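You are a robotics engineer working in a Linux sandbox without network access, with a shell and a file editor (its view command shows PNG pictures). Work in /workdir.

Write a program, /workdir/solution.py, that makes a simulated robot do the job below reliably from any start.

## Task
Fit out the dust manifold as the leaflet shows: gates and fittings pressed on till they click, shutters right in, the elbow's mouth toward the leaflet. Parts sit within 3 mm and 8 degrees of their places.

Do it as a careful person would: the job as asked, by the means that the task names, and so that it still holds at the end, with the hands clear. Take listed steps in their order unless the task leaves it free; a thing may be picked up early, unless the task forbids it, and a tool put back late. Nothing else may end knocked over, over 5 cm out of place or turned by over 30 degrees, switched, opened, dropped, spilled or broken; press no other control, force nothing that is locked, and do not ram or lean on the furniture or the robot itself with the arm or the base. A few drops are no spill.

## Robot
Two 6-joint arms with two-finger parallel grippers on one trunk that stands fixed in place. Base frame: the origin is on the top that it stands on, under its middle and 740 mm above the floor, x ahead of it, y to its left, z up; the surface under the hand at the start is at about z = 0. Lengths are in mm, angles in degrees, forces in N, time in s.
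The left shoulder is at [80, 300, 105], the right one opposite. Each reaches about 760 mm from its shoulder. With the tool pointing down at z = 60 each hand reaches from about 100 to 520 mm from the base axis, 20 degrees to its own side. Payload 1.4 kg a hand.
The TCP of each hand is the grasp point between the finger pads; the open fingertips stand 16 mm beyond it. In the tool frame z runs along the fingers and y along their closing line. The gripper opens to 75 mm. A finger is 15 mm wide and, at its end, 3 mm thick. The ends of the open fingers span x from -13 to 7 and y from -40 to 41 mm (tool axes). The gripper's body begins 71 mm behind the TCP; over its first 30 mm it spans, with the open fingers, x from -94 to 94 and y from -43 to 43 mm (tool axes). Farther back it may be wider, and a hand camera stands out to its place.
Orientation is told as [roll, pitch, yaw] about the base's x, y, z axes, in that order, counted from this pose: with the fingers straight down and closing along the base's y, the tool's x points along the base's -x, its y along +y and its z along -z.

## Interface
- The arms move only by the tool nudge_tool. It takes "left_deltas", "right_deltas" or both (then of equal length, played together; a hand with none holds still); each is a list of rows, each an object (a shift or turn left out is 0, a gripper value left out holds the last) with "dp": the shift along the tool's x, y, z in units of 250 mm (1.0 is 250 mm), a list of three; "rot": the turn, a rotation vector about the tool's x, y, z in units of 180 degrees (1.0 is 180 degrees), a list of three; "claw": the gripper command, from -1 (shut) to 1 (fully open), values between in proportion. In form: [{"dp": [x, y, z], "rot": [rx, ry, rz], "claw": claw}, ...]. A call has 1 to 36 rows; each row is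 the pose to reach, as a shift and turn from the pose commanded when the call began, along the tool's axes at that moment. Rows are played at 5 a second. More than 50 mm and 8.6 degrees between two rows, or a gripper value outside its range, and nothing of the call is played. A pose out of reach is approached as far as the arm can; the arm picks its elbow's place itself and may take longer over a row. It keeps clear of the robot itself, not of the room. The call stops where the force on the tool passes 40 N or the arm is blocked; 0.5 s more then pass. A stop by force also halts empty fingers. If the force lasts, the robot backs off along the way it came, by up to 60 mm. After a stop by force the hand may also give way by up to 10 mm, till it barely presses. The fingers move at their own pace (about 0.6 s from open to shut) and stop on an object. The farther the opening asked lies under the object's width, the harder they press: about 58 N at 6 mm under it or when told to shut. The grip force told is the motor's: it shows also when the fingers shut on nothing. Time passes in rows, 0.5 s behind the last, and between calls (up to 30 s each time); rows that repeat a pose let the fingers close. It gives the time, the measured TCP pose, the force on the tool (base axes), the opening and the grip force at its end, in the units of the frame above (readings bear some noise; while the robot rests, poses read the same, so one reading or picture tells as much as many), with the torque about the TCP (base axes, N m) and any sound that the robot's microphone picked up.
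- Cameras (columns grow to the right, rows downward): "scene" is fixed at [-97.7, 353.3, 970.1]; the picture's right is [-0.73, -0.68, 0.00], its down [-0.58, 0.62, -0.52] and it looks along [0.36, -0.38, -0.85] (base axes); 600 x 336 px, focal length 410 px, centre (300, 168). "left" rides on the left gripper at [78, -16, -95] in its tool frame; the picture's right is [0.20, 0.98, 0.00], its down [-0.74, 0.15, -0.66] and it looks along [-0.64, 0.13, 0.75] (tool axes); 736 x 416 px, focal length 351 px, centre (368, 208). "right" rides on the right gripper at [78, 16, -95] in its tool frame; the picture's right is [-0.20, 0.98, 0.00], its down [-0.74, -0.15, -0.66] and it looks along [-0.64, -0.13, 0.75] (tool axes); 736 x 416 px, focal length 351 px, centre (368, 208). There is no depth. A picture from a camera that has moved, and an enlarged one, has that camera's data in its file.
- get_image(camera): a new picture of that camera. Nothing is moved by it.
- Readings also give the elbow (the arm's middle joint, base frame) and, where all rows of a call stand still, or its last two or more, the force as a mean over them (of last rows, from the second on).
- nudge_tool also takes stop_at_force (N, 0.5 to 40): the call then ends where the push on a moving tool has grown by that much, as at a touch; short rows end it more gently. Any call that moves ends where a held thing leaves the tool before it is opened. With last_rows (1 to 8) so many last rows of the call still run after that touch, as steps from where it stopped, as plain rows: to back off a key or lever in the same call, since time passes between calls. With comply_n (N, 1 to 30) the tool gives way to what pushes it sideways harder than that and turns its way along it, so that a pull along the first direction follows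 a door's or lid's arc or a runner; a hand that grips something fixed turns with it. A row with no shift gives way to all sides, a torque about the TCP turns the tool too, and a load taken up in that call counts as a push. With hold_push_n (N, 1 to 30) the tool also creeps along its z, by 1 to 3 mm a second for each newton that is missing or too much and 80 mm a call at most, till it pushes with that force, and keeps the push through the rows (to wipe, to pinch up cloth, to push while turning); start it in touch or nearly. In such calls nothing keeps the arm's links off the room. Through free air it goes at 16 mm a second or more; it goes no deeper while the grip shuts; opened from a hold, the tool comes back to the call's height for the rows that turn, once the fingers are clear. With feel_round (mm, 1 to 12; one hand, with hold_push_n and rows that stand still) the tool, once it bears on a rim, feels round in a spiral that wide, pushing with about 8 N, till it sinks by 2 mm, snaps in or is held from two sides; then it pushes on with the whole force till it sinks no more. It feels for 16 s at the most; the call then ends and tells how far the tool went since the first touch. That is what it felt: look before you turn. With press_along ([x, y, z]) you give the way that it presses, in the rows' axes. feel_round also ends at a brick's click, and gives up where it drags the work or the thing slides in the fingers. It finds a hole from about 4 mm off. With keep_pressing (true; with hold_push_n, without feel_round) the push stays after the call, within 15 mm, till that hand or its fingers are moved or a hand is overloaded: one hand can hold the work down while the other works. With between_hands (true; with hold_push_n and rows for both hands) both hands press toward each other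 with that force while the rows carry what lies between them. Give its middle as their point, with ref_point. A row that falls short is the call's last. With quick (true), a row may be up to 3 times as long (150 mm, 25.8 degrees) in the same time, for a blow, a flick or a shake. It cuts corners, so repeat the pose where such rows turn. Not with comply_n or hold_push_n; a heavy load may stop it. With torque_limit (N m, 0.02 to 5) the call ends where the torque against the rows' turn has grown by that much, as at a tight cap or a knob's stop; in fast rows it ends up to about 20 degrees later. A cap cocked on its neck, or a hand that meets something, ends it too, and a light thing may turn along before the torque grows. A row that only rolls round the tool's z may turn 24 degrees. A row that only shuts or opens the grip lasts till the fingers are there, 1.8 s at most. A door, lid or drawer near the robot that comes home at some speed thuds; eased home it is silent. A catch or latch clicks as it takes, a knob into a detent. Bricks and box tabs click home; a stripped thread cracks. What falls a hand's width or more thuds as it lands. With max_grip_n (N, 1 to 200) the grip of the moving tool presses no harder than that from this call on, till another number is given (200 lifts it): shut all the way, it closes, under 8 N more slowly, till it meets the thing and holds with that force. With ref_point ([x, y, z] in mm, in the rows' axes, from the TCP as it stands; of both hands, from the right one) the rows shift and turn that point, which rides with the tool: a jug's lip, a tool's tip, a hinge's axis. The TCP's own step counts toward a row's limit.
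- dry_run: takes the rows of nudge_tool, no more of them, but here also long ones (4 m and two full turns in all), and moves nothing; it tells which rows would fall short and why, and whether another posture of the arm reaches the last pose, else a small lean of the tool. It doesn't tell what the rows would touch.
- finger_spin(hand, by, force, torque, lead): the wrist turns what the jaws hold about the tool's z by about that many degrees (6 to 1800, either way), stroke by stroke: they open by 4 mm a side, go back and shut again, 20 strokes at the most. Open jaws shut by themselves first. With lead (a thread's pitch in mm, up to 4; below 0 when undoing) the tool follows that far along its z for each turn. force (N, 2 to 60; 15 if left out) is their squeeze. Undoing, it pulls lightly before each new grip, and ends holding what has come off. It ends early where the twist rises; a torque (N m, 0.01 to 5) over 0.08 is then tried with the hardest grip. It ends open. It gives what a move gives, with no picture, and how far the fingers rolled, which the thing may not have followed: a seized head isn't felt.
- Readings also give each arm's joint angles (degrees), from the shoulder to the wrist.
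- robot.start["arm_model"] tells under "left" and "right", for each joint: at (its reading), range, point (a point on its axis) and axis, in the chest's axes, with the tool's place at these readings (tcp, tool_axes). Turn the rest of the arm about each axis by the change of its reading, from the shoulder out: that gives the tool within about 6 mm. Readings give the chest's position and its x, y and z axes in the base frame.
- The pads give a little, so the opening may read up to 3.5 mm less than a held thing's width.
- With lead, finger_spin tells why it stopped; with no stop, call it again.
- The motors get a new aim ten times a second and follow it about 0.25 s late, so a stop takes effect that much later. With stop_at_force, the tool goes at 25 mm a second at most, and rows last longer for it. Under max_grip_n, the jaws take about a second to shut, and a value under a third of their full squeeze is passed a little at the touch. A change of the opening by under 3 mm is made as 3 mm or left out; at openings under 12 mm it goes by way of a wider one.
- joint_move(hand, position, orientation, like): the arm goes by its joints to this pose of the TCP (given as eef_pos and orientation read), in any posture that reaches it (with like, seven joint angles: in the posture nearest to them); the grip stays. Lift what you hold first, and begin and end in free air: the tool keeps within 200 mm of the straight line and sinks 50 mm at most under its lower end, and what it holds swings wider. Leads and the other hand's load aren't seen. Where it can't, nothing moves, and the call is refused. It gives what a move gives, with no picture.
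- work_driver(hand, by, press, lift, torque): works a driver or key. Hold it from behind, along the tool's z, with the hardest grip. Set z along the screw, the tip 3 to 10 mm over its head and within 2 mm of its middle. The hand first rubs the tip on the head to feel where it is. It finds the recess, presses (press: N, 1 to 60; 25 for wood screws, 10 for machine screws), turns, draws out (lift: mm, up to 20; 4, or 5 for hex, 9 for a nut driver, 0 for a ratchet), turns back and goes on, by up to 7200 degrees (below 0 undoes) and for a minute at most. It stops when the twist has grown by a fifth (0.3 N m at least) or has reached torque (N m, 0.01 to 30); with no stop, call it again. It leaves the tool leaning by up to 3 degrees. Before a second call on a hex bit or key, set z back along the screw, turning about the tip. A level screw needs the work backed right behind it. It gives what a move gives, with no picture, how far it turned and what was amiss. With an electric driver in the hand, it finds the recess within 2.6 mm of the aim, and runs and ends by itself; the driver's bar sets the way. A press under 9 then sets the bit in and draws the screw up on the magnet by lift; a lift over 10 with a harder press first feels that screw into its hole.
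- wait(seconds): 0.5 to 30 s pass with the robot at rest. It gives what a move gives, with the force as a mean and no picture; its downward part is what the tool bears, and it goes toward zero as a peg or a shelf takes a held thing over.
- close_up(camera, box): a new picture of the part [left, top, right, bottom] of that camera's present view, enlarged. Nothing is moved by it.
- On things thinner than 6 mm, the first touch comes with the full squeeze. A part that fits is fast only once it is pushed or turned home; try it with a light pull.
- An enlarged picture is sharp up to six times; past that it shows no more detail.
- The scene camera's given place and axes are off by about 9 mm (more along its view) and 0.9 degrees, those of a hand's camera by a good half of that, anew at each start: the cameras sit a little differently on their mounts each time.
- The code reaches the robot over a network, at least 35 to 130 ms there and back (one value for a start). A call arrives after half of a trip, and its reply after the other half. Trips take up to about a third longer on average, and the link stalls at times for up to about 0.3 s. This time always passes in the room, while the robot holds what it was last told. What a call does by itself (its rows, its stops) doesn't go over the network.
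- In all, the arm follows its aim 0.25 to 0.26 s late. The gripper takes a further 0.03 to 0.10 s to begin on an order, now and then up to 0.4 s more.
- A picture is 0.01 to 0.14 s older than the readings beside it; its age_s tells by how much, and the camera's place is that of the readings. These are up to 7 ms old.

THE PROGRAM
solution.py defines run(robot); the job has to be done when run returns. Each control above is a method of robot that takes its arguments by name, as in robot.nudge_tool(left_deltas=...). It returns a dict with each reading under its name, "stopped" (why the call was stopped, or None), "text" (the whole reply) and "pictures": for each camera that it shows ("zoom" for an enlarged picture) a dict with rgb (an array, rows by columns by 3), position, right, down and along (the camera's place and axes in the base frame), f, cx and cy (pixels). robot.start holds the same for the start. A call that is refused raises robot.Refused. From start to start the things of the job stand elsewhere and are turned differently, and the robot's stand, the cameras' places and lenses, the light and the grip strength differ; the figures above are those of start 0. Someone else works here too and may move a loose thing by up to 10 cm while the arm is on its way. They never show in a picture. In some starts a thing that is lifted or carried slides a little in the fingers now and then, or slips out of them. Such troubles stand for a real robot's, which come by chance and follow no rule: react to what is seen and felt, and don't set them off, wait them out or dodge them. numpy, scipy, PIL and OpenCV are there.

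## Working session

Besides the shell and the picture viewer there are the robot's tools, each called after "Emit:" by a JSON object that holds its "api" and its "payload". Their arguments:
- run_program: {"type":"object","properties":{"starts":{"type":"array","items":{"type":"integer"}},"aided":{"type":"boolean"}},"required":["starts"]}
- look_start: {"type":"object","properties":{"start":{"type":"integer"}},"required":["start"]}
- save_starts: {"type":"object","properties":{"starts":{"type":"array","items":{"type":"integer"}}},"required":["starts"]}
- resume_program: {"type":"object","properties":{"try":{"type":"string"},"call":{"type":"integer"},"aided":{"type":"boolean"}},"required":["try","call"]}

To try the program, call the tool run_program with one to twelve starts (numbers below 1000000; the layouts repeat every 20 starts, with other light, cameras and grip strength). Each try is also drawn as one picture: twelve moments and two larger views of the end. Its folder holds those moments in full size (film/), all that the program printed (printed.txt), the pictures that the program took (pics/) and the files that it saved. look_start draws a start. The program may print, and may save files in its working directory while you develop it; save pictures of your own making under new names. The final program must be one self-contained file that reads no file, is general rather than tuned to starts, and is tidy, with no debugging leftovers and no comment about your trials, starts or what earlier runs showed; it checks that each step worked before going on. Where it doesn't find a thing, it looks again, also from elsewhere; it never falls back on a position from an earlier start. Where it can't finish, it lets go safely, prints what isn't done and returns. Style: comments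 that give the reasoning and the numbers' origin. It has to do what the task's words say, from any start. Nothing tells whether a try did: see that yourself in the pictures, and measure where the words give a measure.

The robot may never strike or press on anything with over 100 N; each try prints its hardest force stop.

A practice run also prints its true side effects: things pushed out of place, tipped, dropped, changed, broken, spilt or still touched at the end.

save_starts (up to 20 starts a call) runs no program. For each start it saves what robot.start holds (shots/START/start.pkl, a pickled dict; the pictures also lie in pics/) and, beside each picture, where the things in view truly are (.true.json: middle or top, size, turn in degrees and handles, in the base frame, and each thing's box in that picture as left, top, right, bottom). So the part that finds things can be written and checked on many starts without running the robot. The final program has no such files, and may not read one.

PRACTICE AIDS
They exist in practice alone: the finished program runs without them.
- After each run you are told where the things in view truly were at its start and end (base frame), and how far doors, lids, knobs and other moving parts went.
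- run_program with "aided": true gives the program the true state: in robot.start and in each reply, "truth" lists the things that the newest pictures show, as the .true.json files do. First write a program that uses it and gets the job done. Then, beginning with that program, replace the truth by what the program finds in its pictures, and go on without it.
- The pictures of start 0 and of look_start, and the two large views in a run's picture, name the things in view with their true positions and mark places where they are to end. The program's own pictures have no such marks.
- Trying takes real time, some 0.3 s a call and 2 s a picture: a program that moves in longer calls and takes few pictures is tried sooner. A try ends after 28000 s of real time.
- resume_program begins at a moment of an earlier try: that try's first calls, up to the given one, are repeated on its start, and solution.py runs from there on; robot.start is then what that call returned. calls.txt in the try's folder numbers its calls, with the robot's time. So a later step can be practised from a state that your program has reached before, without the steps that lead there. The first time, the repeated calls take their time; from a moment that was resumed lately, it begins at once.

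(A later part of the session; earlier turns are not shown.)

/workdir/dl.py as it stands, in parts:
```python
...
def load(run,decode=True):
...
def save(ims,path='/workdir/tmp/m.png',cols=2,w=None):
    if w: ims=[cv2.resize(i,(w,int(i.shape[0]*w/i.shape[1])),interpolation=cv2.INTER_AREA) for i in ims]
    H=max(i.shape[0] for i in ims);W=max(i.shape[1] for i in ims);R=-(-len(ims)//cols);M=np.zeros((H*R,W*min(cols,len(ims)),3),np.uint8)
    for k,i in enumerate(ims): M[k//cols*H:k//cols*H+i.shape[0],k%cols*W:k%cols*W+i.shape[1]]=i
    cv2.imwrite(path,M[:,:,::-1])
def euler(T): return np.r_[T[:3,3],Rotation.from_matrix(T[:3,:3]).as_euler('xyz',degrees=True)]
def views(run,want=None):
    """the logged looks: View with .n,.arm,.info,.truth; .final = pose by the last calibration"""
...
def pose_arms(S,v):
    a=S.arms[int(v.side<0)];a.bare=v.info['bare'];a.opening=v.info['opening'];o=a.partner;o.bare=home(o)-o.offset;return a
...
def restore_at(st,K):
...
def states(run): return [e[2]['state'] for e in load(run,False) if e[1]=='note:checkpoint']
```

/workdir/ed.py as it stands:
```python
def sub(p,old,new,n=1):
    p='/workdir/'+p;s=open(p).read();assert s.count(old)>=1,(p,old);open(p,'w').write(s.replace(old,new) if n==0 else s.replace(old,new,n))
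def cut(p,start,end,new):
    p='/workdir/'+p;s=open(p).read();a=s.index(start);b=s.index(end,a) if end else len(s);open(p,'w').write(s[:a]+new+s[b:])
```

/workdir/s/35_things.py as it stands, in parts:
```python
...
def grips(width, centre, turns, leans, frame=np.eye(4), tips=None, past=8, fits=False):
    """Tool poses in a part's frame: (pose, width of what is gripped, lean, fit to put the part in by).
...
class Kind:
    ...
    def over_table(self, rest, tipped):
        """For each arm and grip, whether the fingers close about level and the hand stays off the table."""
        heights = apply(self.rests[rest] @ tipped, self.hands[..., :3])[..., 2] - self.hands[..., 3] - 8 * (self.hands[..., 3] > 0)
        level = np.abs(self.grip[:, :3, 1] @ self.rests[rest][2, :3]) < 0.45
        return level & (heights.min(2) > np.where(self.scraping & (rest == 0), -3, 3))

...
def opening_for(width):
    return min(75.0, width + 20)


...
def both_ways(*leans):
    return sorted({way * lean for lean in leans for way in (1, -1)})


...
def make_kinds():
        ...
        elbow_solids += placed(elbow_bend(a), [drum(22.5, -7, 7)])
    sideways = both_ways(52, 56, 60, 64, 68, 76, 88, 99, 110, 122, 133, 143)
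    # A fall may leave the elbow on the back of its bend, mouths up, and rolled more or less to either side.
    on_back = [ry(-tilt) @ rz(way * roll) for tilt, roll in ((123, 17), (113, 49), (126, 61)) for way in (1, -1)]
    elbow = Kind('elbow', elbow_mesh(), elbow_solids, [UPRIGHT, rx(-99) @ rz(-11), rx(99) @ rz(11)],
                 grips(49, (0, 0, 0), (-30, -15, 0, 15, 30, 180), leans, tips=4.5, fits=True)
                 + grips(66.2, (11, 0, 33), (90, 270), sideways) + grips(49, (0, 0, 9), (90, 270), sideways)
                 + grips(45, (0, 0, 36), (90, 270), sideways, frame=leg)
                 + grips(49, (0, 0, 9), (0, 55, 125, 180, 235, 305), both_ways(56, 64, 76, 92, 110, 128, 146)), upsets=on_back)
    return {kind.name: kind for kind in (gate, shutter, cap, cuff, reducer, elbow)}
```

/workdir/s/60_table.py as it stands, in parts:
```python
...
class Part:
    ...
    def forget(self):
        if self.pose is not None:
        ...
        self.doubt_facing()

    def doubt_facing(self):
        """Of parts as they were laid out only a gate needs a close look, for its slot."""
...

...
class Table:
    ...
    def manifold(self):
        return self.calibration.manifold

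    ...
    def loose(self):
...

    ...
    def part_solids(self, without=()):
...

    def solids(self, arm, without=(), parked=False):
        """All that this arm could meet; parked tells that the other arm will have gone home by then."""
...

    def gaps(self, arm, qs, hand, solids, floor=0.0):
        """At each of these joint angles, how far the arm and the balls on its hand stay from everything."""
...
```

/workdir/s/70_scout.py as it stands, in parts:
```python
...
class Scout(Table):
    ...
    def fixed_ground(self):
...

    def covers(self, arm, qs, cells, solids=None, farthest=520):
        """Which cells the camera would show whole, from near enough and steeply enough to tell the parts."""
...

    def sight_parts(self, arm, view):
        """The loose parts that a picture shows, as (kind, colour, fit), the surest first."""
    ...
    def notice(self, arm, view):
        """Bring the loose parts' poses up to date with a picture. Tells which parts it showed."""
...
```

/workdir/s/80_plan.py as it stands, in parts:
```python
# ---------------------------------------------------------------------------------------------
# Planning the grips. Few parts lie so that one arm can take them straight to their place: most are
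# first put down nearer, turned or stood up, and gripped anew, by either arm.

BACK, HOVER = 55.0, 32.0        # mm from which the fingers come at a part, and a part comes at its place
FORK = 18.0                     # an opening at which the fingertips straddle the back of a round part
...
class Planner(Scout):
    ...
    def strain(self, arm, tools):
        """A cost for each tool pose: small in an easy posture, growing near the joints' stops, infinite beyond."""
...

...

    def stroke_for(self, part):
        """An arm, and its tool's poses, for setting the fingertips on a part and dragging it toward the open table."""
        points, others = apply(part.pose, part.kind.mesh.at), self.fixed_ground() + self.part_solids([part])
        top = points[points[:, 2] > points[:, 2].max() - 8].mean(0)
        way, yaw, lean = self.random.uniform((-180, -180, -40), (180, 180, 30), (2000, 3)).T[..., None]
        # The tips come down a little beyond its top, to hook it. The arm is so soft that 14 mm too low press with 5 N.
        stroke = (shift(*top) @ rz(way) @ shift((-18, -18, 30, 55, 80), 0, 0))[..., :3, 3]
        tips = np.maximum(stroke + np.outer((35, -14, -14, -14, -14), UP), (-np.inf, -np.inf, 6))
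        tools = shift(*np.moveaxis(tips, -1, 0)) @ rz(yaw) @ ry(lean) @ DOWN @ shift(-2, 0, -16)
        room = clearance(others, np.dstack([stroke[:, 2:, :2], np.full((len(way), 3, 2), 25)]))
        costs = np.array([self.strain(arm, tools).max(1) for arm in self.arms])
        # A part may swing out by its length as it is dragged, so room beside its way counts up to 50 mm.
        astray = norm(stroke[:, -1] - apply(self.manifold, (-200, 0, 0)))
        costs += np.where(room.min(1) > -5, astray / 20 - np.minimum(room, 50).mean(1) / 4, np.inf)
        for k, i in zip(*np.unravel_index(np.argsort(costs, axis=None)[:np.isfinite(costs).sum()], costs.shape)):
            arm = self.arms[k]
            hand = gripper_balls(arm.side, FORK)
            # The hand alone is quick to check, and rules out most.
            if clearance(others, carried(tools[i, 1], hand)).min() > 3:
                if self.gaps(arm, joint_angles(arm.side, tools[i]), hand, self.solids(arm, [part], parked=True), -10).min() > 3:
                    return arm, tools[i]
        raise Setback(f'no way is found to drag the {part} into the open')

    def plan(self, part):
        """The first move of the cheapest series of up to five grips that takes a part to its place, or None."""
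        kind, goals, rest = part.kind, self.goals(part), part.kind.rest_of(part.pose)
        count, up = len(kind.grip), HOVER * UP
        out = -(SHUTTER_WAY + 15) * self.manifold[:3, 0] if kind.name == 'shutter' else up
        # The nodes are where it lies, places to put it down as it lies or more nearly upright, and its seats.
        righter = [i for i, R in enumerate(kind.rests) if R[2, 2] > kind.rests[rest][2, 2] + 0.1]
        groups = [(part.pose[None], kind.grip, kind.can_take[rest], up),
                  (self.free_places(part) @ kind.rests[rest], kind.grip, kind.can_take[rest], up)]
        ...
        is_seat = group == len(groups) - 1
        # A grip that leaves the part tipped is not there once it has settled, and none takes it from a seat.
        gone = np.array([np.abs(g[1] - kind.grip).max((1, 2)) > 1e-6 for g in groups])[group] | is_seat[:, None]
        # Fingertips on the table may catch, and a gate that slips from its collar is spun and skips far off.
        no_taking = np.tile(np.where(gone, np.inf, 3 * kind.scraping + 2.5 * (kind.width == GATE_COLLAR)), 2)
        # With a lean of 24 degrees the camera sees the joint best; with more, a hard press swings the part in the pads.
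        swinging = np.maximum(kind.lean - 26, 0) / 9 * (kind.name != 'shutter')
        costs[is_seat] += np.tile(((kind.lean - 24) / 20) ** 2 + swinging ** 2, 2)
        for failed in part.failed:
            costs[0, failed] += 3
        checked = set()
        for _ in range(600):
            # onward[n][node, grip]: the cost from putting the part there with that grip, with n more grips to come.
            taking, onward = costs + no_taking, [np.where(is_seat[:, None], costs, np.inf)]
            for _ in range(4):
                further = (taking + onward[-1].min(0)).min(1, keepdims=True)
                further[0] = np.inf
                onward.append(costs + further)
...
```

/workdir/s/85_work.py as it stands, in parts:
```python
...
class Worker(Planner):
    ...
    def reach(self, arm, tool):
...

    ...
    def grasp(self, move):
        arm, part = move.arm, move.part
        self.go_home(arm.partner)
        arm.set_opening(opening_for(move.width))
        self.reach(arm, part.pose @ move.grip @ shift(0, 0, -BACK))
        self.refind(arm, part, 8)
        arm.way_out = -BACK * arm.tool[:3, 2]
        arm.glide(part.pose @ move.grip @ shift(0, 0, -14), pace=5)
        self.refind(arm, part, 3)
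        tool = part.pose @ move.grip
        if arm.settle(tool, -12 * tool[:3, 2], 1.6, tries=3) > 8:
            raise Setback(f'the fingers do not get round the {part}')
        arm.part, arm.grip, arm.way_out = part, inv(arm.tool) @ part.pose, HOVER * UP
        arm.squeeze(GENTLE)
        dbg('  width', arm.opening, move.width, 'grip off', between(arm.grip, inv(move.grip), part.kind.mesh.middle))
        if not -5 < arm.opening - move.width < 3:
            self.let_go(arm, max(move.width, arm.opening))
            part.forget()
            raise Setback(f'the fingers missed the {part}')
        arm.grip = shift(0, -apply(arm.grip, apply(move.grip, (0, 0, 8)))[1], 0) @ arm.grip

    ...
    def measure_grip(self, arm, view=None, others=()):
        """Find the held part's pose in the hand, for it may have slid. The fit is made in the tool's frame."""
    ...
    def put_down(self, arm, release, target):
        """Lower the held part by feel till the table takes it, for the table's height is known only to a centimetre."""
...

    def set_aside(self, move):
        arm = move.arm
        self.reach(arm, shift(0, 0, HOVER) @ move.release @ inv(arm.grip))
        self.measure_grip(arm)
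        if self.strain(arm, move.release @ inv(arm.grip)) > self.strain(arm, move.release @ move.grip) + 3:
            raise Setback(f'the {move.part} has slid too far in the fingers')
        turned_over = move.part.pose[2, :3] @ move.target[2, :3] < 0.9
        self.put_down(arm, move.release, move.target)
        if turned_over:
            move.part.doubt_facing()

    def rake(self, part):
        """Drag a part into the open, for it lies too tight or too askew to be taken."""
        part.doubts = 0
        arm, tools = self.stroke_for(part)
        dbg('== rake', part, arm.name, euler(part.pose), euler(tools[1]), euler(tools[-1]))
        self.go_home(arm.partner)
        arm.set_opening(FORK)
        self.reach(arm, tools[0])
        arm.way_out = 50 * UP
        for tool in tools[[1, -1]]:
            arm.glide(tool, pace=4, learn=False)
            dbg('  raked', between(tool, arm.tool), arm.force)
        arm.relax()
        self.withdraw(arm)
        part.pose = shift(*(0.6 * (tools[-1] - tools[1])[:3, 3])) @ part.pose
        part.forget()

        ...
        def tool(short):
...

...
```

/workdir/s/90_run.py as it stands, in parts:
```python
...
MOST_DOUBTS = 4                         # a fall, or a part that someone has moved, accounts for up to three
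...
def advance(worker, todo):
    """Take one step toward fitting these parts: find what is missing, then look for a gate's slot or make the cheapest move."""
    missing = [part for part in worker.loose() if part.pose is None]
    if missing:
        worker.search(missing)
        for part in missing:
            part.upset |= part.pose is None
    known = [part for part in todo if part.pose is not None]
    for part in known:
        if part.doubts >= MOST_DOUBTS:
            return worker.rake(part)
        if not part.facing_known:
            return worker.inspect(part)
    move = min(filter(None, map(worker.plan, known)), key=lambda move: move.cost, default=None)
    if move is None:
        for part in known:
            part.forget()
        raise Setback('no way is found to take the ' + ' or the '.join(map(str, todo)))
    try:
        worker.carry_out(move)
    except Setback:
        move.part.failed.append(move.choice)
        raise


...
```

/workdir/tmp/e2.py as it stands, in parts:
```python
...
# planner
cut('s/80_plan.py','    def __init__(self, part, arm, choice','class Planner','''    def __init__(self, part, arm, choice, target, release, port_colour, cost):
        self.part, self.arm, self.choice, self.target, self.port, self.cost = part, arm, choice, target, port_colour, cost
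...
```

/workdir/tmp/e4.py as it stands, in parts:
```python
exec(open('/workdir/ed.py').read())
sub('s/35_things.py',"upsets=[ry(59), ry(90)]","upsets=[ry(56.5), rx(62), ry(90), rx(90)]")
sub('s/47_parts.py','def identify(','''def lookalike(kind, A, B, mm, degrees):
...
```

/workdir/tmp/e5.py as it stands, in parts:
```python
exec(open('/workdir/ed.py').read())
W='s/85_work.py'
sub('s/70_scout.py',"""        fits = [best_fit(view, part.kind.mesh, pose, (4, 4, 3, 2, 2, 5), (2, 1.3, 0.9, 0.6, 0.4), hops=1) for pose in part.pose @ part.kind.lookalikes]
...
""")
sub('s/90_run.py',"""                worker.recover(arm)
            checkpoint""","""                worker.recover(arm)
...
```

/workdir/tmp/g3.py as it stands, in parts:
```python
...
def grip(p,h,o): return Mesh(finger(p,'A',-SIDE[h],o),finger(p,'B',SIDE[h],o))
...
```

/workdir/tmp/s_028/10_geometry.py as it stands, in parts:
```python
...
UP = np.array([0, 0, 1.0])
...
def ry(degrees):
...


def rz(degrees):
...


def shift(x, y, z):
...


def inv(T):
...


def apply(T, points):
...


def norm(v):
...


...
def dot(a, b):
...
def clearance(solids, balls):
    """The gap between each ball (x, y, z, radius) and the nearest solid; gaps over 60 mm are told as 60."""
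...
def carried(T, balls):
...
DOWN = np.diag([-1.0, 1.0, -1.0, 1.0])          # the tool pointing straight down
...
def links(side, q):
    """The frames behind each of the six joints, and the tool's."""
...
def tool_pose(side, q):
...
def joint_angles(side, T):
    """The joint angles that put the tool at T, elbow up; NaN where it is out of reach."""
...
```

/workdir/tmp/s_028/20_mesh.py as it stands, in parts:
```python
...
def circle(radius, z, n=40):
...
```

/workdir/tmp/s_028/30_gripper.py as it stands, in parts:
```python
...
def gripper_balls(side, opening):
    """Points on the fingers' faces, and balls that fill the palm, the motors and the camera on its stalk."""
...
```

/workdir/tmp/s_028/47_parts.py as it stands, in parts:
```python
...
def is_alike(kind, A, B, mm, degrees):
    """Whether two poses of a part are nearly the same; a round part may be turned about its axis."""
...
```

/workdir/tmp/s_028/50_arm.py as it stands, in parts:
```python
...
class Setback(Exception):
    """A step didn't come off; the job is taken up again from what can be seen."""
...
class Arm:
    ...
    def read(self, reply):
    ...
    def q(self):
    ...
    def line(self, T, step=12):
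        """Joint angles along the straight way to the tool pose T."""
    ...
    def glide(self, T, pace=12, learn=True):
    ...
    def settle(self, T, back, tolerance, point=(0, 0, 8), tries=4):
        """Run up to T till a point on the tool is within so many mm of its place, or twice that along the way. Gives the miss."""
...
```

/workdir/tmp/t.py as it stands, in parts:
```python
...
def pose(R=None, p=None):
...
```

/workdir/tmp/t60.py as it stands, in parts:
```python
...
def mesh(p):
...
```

```bash
cd /workdir && export OMP_NUM_THREADS=1 OPENBLAS_NUM_THREADS=1 && cat > tmp/e.py <<'E'
exec(open('/workdir/ed.py').read())
sub('s/35_things.py', "(0, 55, 125, 180, 235, 305), both_ways(56, 64, 76, 92, 110, 128, 146))", "(51, 129, 231, 309), both_ways(56, 64, 76, 88, 99, 110, 122, 133, 143))")
E
python3 tmp/e.py; cat > tmp/t99.py <<'E'
exec(open('/workdir/dl.py').read())
K=make_kinds()
for n,k in K.items():
    for i,r in enumerate(k.rests):
        l=np.abs(k.grip[:,:3,1]@r[2,:3]);m=(l>=.45)&(l<.48)
        if m.any(): print(n,i,m.sum(),set(k.width[m]))
E
python3 tmp/t99.py; sed -i 's/self.rests\[rest\]\[2, :3\]) < 0.45/self.rests[rest][2, :3]) < 0.48/' s/35_things.py; python3 tmp/t98.py | cut -c1-900
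```

```text
elbow 1 28 {np.float64(49.0)}
elbow 2 28 {np.float64(49.0)}
elbow 3 28 {np.float64(49.0)}
elbow 4 28 {np.float64(49.0)}
165 [(array([0., 0., 1.]), 42, 74), (array([ 0.19, -0.97, -0.16]), 84, 90), (array([ 0.19,  0.97, -0.16]), 84, 90), (array([ 0.8 , -0.25, -0.54]), 21, 22), (array([ 0.8 ,  0.25, -0.54]), 21, 22), (array([ 0.6 , -0.69, -0.39]), 38, 38), (array([ 0.6 ,  0.69, -0.39]), 38, 38), (array([ 0.39, -0.71, -0.59]), 61, 66), (array([ 0.39,  0.71, -0.59]), 61, 66)]
0 [(6, (49.0), -22, 0, 0.1), (4, (66.2), 52, 0, 0.1), (4, (49.0), -12, 0, 0.1), (2, (49.0), 22, 0, 0.0), (3, (49.0), 22, 0, 0.0), (2, (49.0), 22, 0, 0.0)]
1 [(4, (49.0), -52, 0, 0.1), (7, (45.0), 99, 1, 0.2), (4, (66.2), 64, 0, 0.1), (4, (66.2), 60, 0, 0.1), (4, (66.2), -52, 0, 0.1), (5, (49.0), -52, 0, 0.1)]
2 [(4, (49.0), -52, 0, 0.1), (7, (45.0), -64, 2, 0.2), (4, (49.0), -52, 0, 0.1), (4, (49.0), -52, 0, 0.1), (7, (49.0), -64, 2, 0.3), (4, (49.0), -52, 0, 0.2)]
3 [(7, (49.0), -143, 1, 0.2), None, None, (9, (49.0), -88, 5, 0.2), (9, (49.0), -99, 5, 0.2), (9, (49.0), -88, 5, 0.2)]
4 [None, (7, (49.0), 143, 2, 0.2), None, (9, (49.0), -88, 6, 0.3), (9, (49.0), -99, 6, 0.2), (7, (49.0), -143, 2, 0.1)]
5 [(7, (45.0), 88, 1, 0.1), (7, (45.0), 88, 1, 0.1), (7, (45.0), 88, 1, 0.1), (7, (45.0), -52, 1, 0.2), (7, (45.0), 99, 1, 0.1), (7, (49.0), 143, 1, 0.1)]
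6 [(7, (49.0), 143, 2, 0.2), (7, (45.0), -68, 2, 0.2), (7, (45.0), -68, 2, 0.2), (7, (45.0), -68, 2, 0.2), (7, (45.0), 99, 2, 0.3), (7, (49.0), 143, 2, 0.2)]
7 [(9, (49.0), -88, 7, 0.2), (7, (49.0), -133, 1, 0.2), (7, (66.2), -99, 1, 0.2), (7, (66.2), 99, 1, 0.2), (7, (66.2), 122, 1, 0.2), (7, (66.2), -99, 1, 0.2)]
8 [(7, (49.0), -110, 2, 0.2), (7, (49.0), -76, 2, 0.2), (7, (49.0), 143, 2, 0.2), (7, (49.0), -110, 2, 0.2), (7, (49.0), -110, 2, 0.2), (7, (66.2), -99, 2, 0.2)]
```

```bash
cd /workdir && export OMP_NUM_THREADS=1 OPENBLAS_NUM_THREADS=1 && cat > tmp/e.py <<'E'
exec(open('/workdir/ed.py').read())
sub('s/35_things.py', """grips(49, (0, 0, 9), (51, 129, 231, 309), both_ways(56, 64, 76, 88, 99, 110, 122, 133, 143)), upsets=on_back)""",
 """grips(49, (0, 0, 9), (20, 51, 129, 160, 200, 231, 309, 340), both_ways(76, 88, 99, 110, 122, 133, 143, 155)), upsets=on_back)""")
E
python3 tmp/e.py; python3 tmp/t98.py | cut -c1-900
```

```text
227 [(array([0., 0., 1.]), 42, 74), (array([ 0.19, -0.97, -0.16]), 84, 92), (array([ 0.19,  0.97, -0.16]), 84, 92), (array([ 0.8 , -0.25, -0.54]), 53, 54), (array([ 0.8 ,  0.25, -0.54]), 53, 54), (array([ 0.6 , -0.69, -0.39]), 68, 68), (array([ 0.6 ,  0.69, -0.39]), 68, 68), (array([ 0.39, -0.71, -0.59]), 65, 70), (array([ 0.39,  0.71, -0.59]), 65, 70)]
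0 [(6, (49.0), -22, 0, 0.1), (4, (66.2), 52, 0, 0.1), (4, (49.0), -12, 0, 0.1), (2, (49.0), 22, 0, 0.0), (3, (49.0), 22, 0, 0.0), (2, (49.0), 22, 0, 0.0)]
1 [(4, (49.0), -52, 0, 0.1), (7, (45.0), 99, 1, 0.2), (4, (66.2), 64, 0, 0.1), (4, (66.2), 60, 0, 0.1), (4, (66.2), -52, 0, 0.1), (5, (49.0), -52, 0, 0.2)]
2 [(4, (49.0), -52, 0, 0.1), (7, (45.0), -64, 2, 0.2), (4, (49.0), -52, 0, 0.1), (4, (49.0), -52, 0, 0.1), (7, (49.0), -64, 2, 0.4), (4, (49.0), -52, 0, 0.2)]
3 [(7, (49.0), -143, 1, 0.2), (9, (49.0), 99, 5, 0.3), (9, (49.0), 155, 5, 0.3), (9, (49.0), -88, 5, 0.2), (9, (49.0), -122, 5, 0.2), (9, (49.0), -88, 5, 0.3)]
4 [(11, (49.0), -110, 4, 0.3), (7, (49.0), 143, 2, 0.3), (9, (49.0), 143, 4, 0.2), (9, (49.0), -88, 6, 0.3), (9, (49.0), -88, 6, 0.4), (7, (49.0), -143, 2, 0.2)]
5 [(7, (45.0), 88, 1, 0.2), (7, (45.0), 88, 1, 0.2), (7, (45.0), 88, 1, 0.2), (7, (45.0), -52, 1, 0.2), (7, (45.0), 99, 1, 0.2), (7, (49.0), 143, 1, 0.2)]
6 [(7, (49.0), 143, 2, 0.3), (7, (45.0), -68, 2, 0.3), (7, (45.0), -68, 2, 0.3), (7, (45.0), -68, 2, 0.2), (7, (45.0), 99, 2, 0.3), (7, (49.0), 143, 2, 0.3)]
7 [(9, (49.0), -88, 7, 0.3), (7, (49.0), -133, 1, 0.2), (7, (66.2), -99, 1, 0.2), (7, (66.2), 99, 1, 0.2), (7, (66.2), 122, 1, 0.2), (7, (66.2), -99, 1, 0.2)]
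8 [(7, (49.0), -110, 2, 0.2), (7, (49.0), -76, 2, 0.3), (7, (49.0), 143, 2, 0.2), (7, (49.0), -110, 2, 0.2), (7, (49.0), -110, 2, 0.2), (7, (66.2), -99, 2, 0.2)]
```

```bash
cd /workdir && export OMP_NUM_THREADS=1 OPENBLAS_NUM_THREADS=1 && cat > tmp/t100.py <<'E'
exec(open('/workdir/dl.py').read())
import collections
K=make_kinds();k=K['elbow'];rng=np.random.default_rng(0);res=collections.defaultdict(list)
for run in sys.argv[1:]:
    ST=states(run);L=load(run,False);shown={e[2]['view']:e[2]['label'] for e in L if e[1]=='note:show'};byt=collections.defaultdict(list)
    for n,name,kw,r in L:
        if name=='get_image' and n>ST[2]['n']-60 and shown.get(n,'look') in('look','refind'):
            for t in r.get('truth',[]):
                if 'elbow' in t['name'] and t['centre'][2]<40: byt[t['tilt']//3].append(n)
    want=set(int(n) for v in byt.values() for n in rng.permutation(v)[:14])
    for v in views(run,want):
        t=next((t for t in v.truth if 'elbow' in t['name']),None)
        st=[s for s in ST if s['n']<=v.n][-1]
        if not st['sightings']: st=ST[1]
        S=restore_at(st,K);a=pose_arms(S,v);a.part=None;S.parts[8].upset=True;S.parts[8].seat=None
        if not t or not S.covers(a,a.q[None],np.array([t['centre']]),S.solids(a,S.loose()))[0,0]: continue
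        for p in S.parts:
            if p is not S.parts[8] and not p.fitted: S.parts=[x for x in S.parts if x is not p]
        t0=time.time();f=[f for kk,c,f in S.sight_parts(a,v) if c=='black' and norm(apply(f.pose,k.mesh.middle)-t['centre'])<70]
        out='-' if not f else f'{np.degrees(np.arccos(f[0].pose[2,2])):.0f}/{f[0].merit:.2f}'
        res[(run[4:],t['tilt']//3*3)].append(out)
for key,r in res.items(): print(key,' '.join(r))
E
python3 tmp/t100.py 031_start13 031_start15 031_start96 > tmp/a.txt 2>&1 & python3 tmp/t100.py 031_start66 031_start76 031_start55 031_start57 > tmp/b.txt 2>&1; wait; cat tmp/a.txt tmp/b.txt | cut -c1-220
```

```text
('start13', 126) 126/0.90 126/1.03 126/0.92 126/1.08
('start13', 111) 113/0.89 115/0.79 114/0.81 114/0.90
('start15', 78) -
('start15', 99) 99/0.90
('start15', 123) 122/0.93 122/0.95 124/0.86 122/0.96 121/0.90 122/1.00
('start15', 0) 1/0.96
('start96', 111) 113/0.72 113/0.97 99/0.48 - 112/0.93
('start96', 0) -
('start66', 0) 0/1.23 1/1.14
('start66', 123) 122/1.04 123/1.11 123/1.03 123/1.08
('start66', 99) 98/1.14
('start76', 123) - -
('start57', 0) 1/0.99
```

```bash
cd /workdir && export OMP_NUM_THREADS=1 OPENBLAS_NUM_THREADS=1 && cp -r s tmp/s_031b && cat > tmp/e.py <<'E'
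exec(open('/workdir/ed.py').read())
cut('s/80_plan.py', "    def stroke_for(self, part):", "    def plan(self, part):", '''    def stroke_for(self, part, count=8000):
        """An arm, and its tool's poses, for setting the fingertips on a part and dragging it toward the open table."""
        points, others = apply(part.pose, part.kind.balls[:, :3]), self.fixed_ground() + self.part_solids([part])
        middle, spots = apply(part.pose, part.kind.mesh.middle), points.copy()
        spots[:, 2] = np.where(norm(points[:, None, :2] - points[:, :2]) < 12, points[:, 2], 0).max(1)
        spots = spots[self.random.integers(len(spots), size=count)]
        angle, length, yaw, lean = self.random.uniform((-180, 45, -180, -50), (180, 100, 180, 45), (count, 4)).T[..., None]
        way = rz(angle)[..., :3, 0]
        steps = way * (length * (0, 0, 0.5, 0.75, 1))[..., None]
        # The tips come down a little beyond a spot, to hook it. The arm is so soft that 14 mm too low press with 5 N.
        tips = spots[:, None] - 18 * way + steps + np.outer((35, -14, -14, -14, -14), UP)
        tips[..., 2] = np.maximum(tips[..., 2], -4)
        tools = shift(*np.moveaxis(tips, -1, 0)) @ rz(yaw) @ ry(lean) @ DOWN @ shift(-2, 0, -16)
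        room = clearance(others, np.dstack([middle[:2] + steps[:, 2:, :2], np.full((count, 3, 2), 25)]))
        # It goes best when hooked right behind its middle. It may swing out, so room beside its way counts up to 50 mm.
        costs = norm(spots - (middle[0], middle[1], points[:, 2].max())) / 10 + np.maximum(dot(spots - middle, way[:, 0]), 0) / 4
        costs += norm(middle + steps[:, -1] - apply(self.manifold, (-200, 0, 0))) / 20 - np.minimum(room, 50).mean(1) / 4
        costs = np.where(room.min(1) > -5, costs, np.inf) + [self.strain(arm, tools).max(1) for arm in self.arms]
        for k, i in zip(*np.unravel_index(np.argsort(costs, axis=None)[:np.isfinite(costs).sum()], costs.shape)):
            arm = self.arms[k]
            hand = gripper_balls(arm.side, FORK)
            # The hand alone is quick to check, and rules out most.
            if clearance(others, carried(tools[i, 1], hand)).min() > 3:
                if self.gaps(arm, joint_angles(arm.side, tools[i]), hand, self.solids(arm, [part], parked=True), -12).min() > 3:
                    return arm, tools[i]
        raise Setback(f'no way is found to drag the {part} into the open')

''')
E
python3 tmp/e.py; cat > tmp/t101.py <<'E'
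exec(open('/workdir/dl.py').read())
# coverage: parts anywhere near their usual places
import warnings;warnings.simplefilter('ignore')
K=make_kinds();run=sys.argv[1];rng=np.random.default_rng(int(sys.argv[2]));ST=states(run);out=[];t00=time.time()
st=[s for s in ST if all(p['seat'] is not None for p in s['parts'][:4])][0]
while time.time()-t00<float(sys.argv[3]):
    S=restore_at(st,K);j=rng.choice([3,4,5,8,9,10,11]);p=S.parts[j];k=p.kind;p.seat=None;p.failed=[]
    for o in S.parts:
        if o is not p and not o.fitted: o.pose=None
    rest=rng.integers(len(k.laid_out)) if rng.random()<.75 else rng.integers(len(k.rests))
    p.pose=shift(rng.uniform(20,700),S.manifold[1,3]+rng.uniform(-490,560),0)@rz(rng.uniform(0,360))@k.rests[rest]
    c=clearance(S.fixed_ground()+S.part_solids([p]),carried(p.pose,k.balls)).min()
    if c<0: continue
    xy=apply(p.pose,k.mesh.middle)[:2];t=time.time()
    r=0 if S.plan(p) else 2;d=(0,0)
    if r:
        try: a,T=S.stroke_for(p);r=1;d=(T[-1]-T[1])[:2,3]
        except Setback: pass
    out.append((k.name,rest,*xy,r,*d,time.time()-t,c,euler(p.pose)))
pickle.dump((out,S.manifold),open(f'tmp/cov_{run}.pkl','wb'));print(len(out),np.bincount([o[4] for o in out]),max(o[7] for o in out))
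E
cat > tmp/t102.py <<'E'
exec(open('/workdir/dl.py').read())
ims=[]
for run in sys.argv[1:]:
    out,M=pickle.load(open(f'tmp/cov_{run}.pkl','rb'));im=np.full((760,1500,3),255,np.uint8)
    px=lambda x,y:(int(800-y),int(730-x))
    cv2.polylines(im,[np.array([px(*apply(M,(x,y,0))[:2]) for x,y in((-58,-230),(58,-230),(58,185),(-58,185))])],True,(0,0,0))
    for y in(-300,0,300): cv2.circle(im,px(60 if y else 0,y),50,(0,0,0))
    for n,rest,x,y,r,dx,dy,t,c,e in out:
        cv2.circle(im,px(x,y),3 if r==0 else 5,[(0,170,0),(0,0,255),(255,0,0)][r],-1)
        if r==1: cv2.line(im,px(x,y),px(x+dx/2,y+dy/2),(0,0,255))
        if r==2: cv2.putText(im,n[:2]+str(rest),px(x,y-6),0,.4,(255,0,0))
    ims.append(im)
save(ims,cols=1,w=1300)
E
python3 tmp/t101.py 031_start36 1 480 & python3 tmp/t101.py 031_start15 1 480; wait; python3 tmp/t102.py 031_start36 031_start15
```

```text
1002 [927  58  17] 4.070022106170654
968 [915  50   3] 5.4480204582214355
```

View /workdir/tmp/m.png

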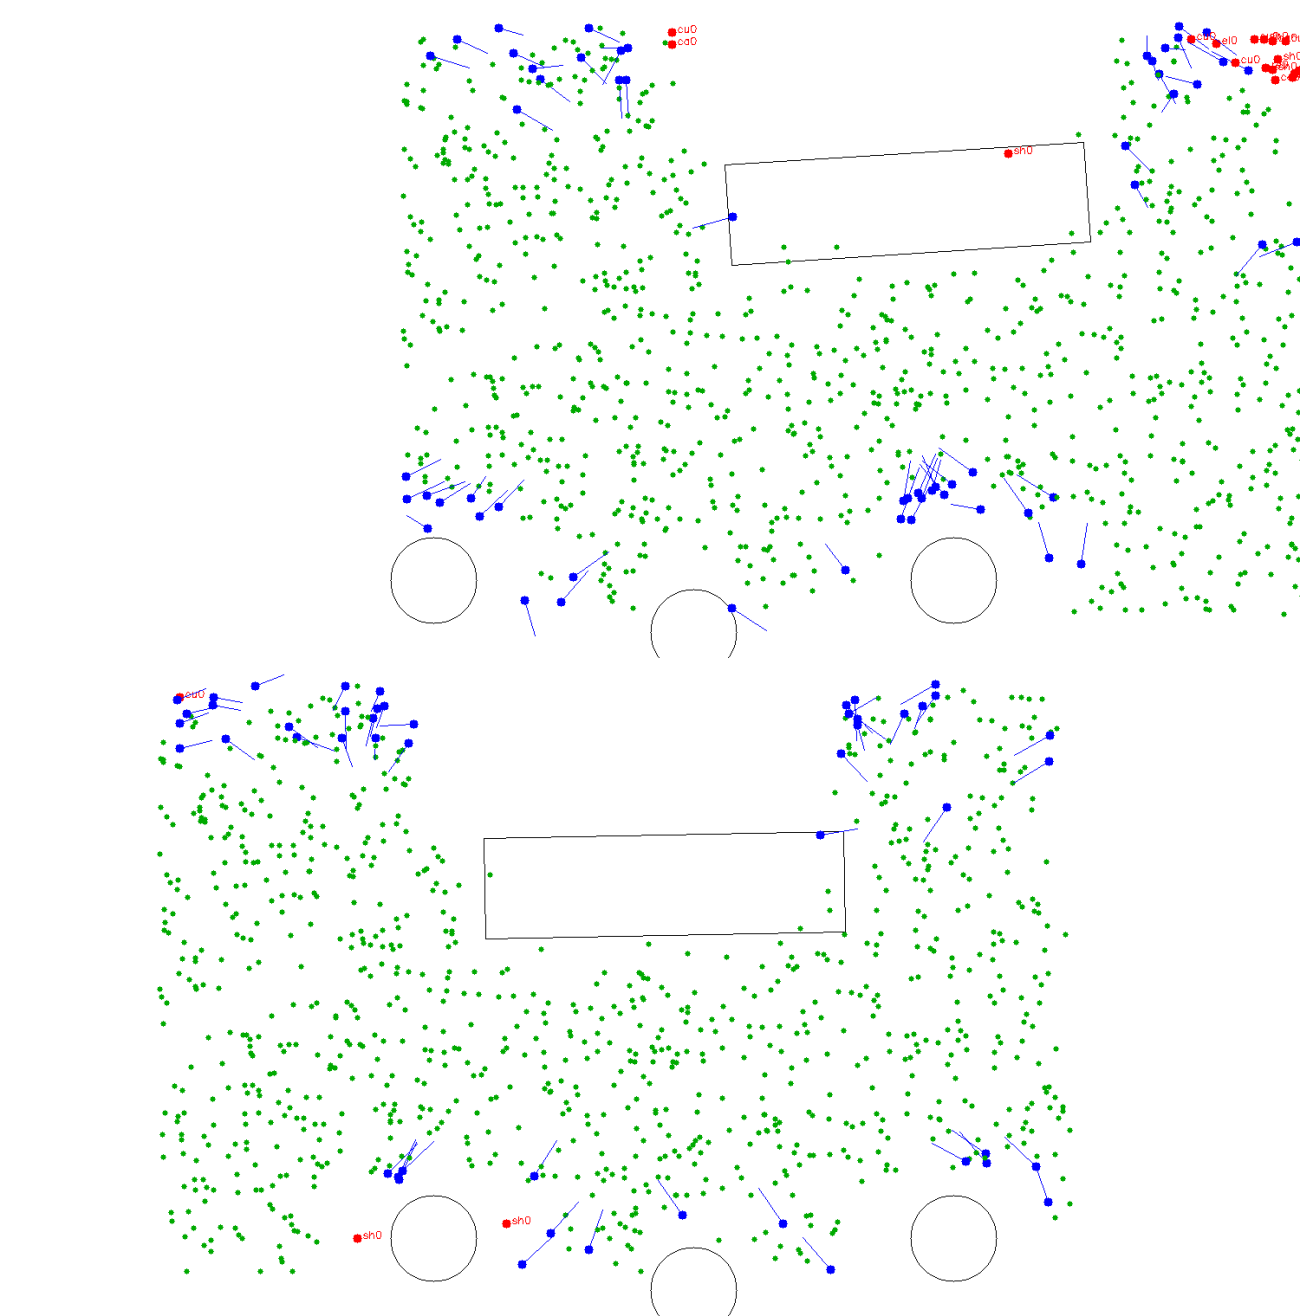

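```bash
cd /workdir && export OMP_NUM_THREADS=1 OPENBLAS_NUM_THREADS=1 && cat > tmp/e.py <<'E'
exec(open('/workdir/ed.py').read())
sub('s/80_plan.py', """        costs += norm(middle + steps[:, -1] - apply(self.manifold, (-200, 0, 0))) / 20 - np.minimum(room, 50).mean(1) / 4
        costs = np.where(room.min(1) > -5, costs, np.inf) + [self.strain(arm, tools).max(1) for arm in self.arms]
""", """        astray = norm(middle + steps - apply(self.manifold, (-200, 0, 0)))
        costs += astray[:, -1] / 20 - np.minimum(room, 50).mean(1) / 4
        useful = (room.min(1) > -5) & (astray[:, -1] < np.maximum(astray[:, 0], 150)) & (steps[:, -1, 0] > min(0, 150 - middle[0]))
        costs = np.where(useful, costs, np.inf) + [self.strain(arm, tools).max(1) for arm in self.arms]
""")
E
python3 tmp/e.py; cat > tmp/t103.py <<'E'
exec(open('/workdir/dl.py').read())
K=make_kinds()
for run,j,ns in (('031_start36',9,range(790,1000)),('031_start64',None,range(411,440)),('031_start76',8,range(878,1500))):
    ST=states(run);done=0;L=load(run,False)
    want=[n for n,name,kw,r in L if n in ns and name=='get_image'][:40]
    for v in views(run,set(want)):
        st=[s for s in ST if s['n']<=v.n][-1];S=restore_at(st,K);a=pose_arms(S,v);a.part=None
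        p=S.parts[j] if j else [p for p in S.parts[4:8] if not p.fitted][0];p.pose=None;p.merit=0;p.upset=True
        S.notice(a,v)
        if p.pose is None or p.merit<.6: continue
        m=S.plan(p);print(run,v.n,euler(p.pose).round(),round(p.merit,2),'clear',clearance(S.fixed_ground(),carried(p.pose,p.kind.balls)).min().round(),m and (m.arm.name,m.width,p.kind.lean[m.choice%len(p.kind.grip)],round(m.cost)),end=' ')
        try: a,T=S.stroke_for(p);print('stroke',a.name,(apply(T[1],(2,0,16))-apply(p.pose,p.kind.mesh.middle)).round(),(T[-1]-T[1])[:2,3].round(),euler(T[1])[3:].round())
        except Setback as e: print('NONE')
        done+=1
        if done>=3: break
E
python3 tmp/t103.py 2>&1 | cut -c1-220
```

```text
031_start36 832 [ 645. -474.   28.  180.   75.  -20.] 0.62 clear -0.0 None stroke right [ 5. -1.  8.] [-58. -59.] [-180.   41. -163.]
031_start36 914 [ 645. -473.   29. -180.   75.  -19.] 0.61 clear -1.0 None stroke right [25.  1. 11.] [-98. -12.] [-180.   40. -167.]
031_start36 916 [ 643. -474.   29. -180.   76.  -20.] 0.61 clear 0.0 None stroke right [25.  0. 10.] [-98. -12.] [-180.   40. -167.]
031_start64 411 [ 123. -325.   -2.    1.    1.   -5.] 0.87 clear 15.0 None stroke right [  9. -41. -12.] [34. 88.] [180. -24.  95.]
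031_start64 415 [ 123. -323.    0.   -0.    1.   -5.] 1.08 clear 15.0 None stroke right [  6. -40. -14.] [42. 72.] [180. -25. 102.]
031_start64 417 [ 123. -323.   -0.   -0.    1.   -5.] 1.01 clear 15.0 None stroke right [-20. -37. -13.] [50. 79.] [180. -27. 113.]
031_start76 882 [ 71. -53.  43. 160. -55. 100.] 0.67 clear -3.0 None stroke left [11. 43. 13.] [ 64. -74.] [ 180.  -28. -161.]
```

```bash
cd /workdir && export OMP_NUM_THREADS=1 OPENBLAS_NUM_THREADS=1 && cat > tmp/e.py <<'E'
exec(open('/workdir/ed.py').read())
cut('s/85_work.py', "    def set_aside(self, move):", "    def rake(self, part):", '''    def set_aside(self, move):
        arm, part, release = move.arm, move.part, move.release
        self.reach(arm, shift(0, 0, HOVER) @ release @ inv(arm.grip))
        self.measure_grip(arm)
        planned, hand = release @ move.grip, gripper_balls(arm.side, opening_for(move.width))
        if lowest(release @ inv(arm.grip), hand) < min(lowest(planned, hand), 3) - 3:
            # It has turned in the fingers, and the hand would meet the table first. Any part bears 10 degrees more tipping.
            release = shift(0, 0, -lowest(planned @ arm.grip, part.kind.balls)) @ planned @ arm.grip
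        if not is_alike(part.kind, release, move.release, 30, 10) or self.strain(arm, release @ inv(arm.grip)) > self.strain(arm, planned) + 3:
            raise Setback(f'the {part} has slid too far in the fingers')
        turned_over = part.pose[2, :3] @ move.target[2, :3] < 0.9
        self.put_down(arm, release, move.target)
        if turned_over:
            part.doubt_facing()

''')
sub('s/10_geometry.py', '''

# ---------------------------------------------------------------------------------------------
# The arms' links.''', '''

def lowest(T, balls):
    return (apply(T, balls[:, :3])[..., 2] - balls[:, 3]).min(-1)


# ---------------------------------------------------------------------------------------------
# The arms' links.''')
sub('s/85_work.py', '''        arm.way_out = -BACK * arm.tool[:3, 2]
        arm.glide(part.pose @ move.grip @ shift(0, 0, -14), pace=5)
''', '''        arm.way_out = -BACK * arm.tool[:3, 2]
        # On its way in the hand strays by up to 6 mm more. Where the open fingers lack that room, it is lined up first.
        before, room = part.pose @ move.grip @ shift(0, 0, 8 - BACK), (arm.opening - move.width) / 2
        if abs((inv(before) @ arm.tool)[1, 3]) + 6 > room:
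            arm.settle(before, -10 * before[:3, 2], 2, tries=2)
        arm.glide(part.pose @ move.grip @ shift(0, 0, -14), pace=5)
''')
sub('s/80_plan.py', '''        for failed in part.failed:
''', '''        # A part that topples near the robot may roll to its feet, where it is hard to get at.
        costs[1:] += np.maximum(230 - poses[1:, 0, 3, None], 0) / 80
        for failed in part.failed:
''')
sub('s/90_run.py', '''        for part in known:
            part.forget()
''', '''        # Either its pose is wrong, which one more look will show, or it has to be dragged.
        for part in known:
            part.forget()
            part.doubts += MOST_DOUBTS // 2 - 1
''')
E
python3 tmp/e.py; grep -n "lowest" s/*.py | cut -c1-150
```

```text
s/10_geometry.py:140:def lowest(T, balls):
s/60_table.py:116:            lowest = carried(tool_pose(arm.side, qs), hand)[..., 2].min(1)
s/60_table.py:117:            return (lowest.max() + lowest.mean()) / 2 + 15 * len(route)
s/85_work.py:124:        if lowest(release @ inv(arm.grip), hand) < min(lowest(planned, hand), 3) - 3:
s/85_work.py:126:            release = shift(0, 0, -lowest(planned @ arm.grip, part.kind.balls)) @ planned @ arm.grip
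```

```bash
cd /workdir && export OMP_NUM_THREADS=1 OPENBLAS_NUM_THREADS=1 && cat > tmp/e.py <<'E'
exec(open('/workdir/ed.py').read())
sub('s/60_table.py', '''            lowest = carried(tool_pose(arm.side, qs), hand)[..., 2].min(1)
            return (lowest.max() + lowest.mean()) / 2 + 15 * len(route)
''', '''            heights = lowest(tool_pose(arm.side, qs), hand)
            return (heights.max() + heights.mean()) / 2 + 15 * len(route)
''')
sub('s/90_run.py', '''        # Either its pose is wrong, which one more look will show, or it has to be dragged.
        for part in known:
            part.forget()
            part.doubts += MOST_DOUBTS // 2 - 1
''', '''        # Either its pose is wrong, which one more look will show, or it has to be dragged. So this doubt counts twice.
        for part in known:
            part.forget()
            part.doubts += 1
''')
E
python3 tmp/e.py; cat d/rake.py; python3 res.py 031_start64 411 12 full
```

```text
def run(robot):
    global _robot
    _robot = robot = Rec(robot); W, stages = resumed(robot, BLOB); named(W)
    def near(p): 
        c = apply(p.pose, p.kind.mesh.middle)
        t = min(robot.truth, key=lambda t: norm(np.subtract(t['centre'], c))); return t['name'][:14], t['centre'], t.get('tilt')
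    for i in (2, 4, 5, 6, 7, 8, 9, 11):
        p = W.parts[i]
        try:
            for a in W.arms: W.recover(a)
            before = apply(p.pose, p.kind.mesh.middle); W.rake(p); W.search([p])
            print(p, before.round(), p.last_place.round(), p.pose is not None and (apply(p.pose, p.kind.mesh.middle).round(), p.kind.rest_of(p.pose), near(p)))
        except Setback as e: print(p, e)
  2321  16505 138253 solution.py
resume 031_start64 at 411 step
```

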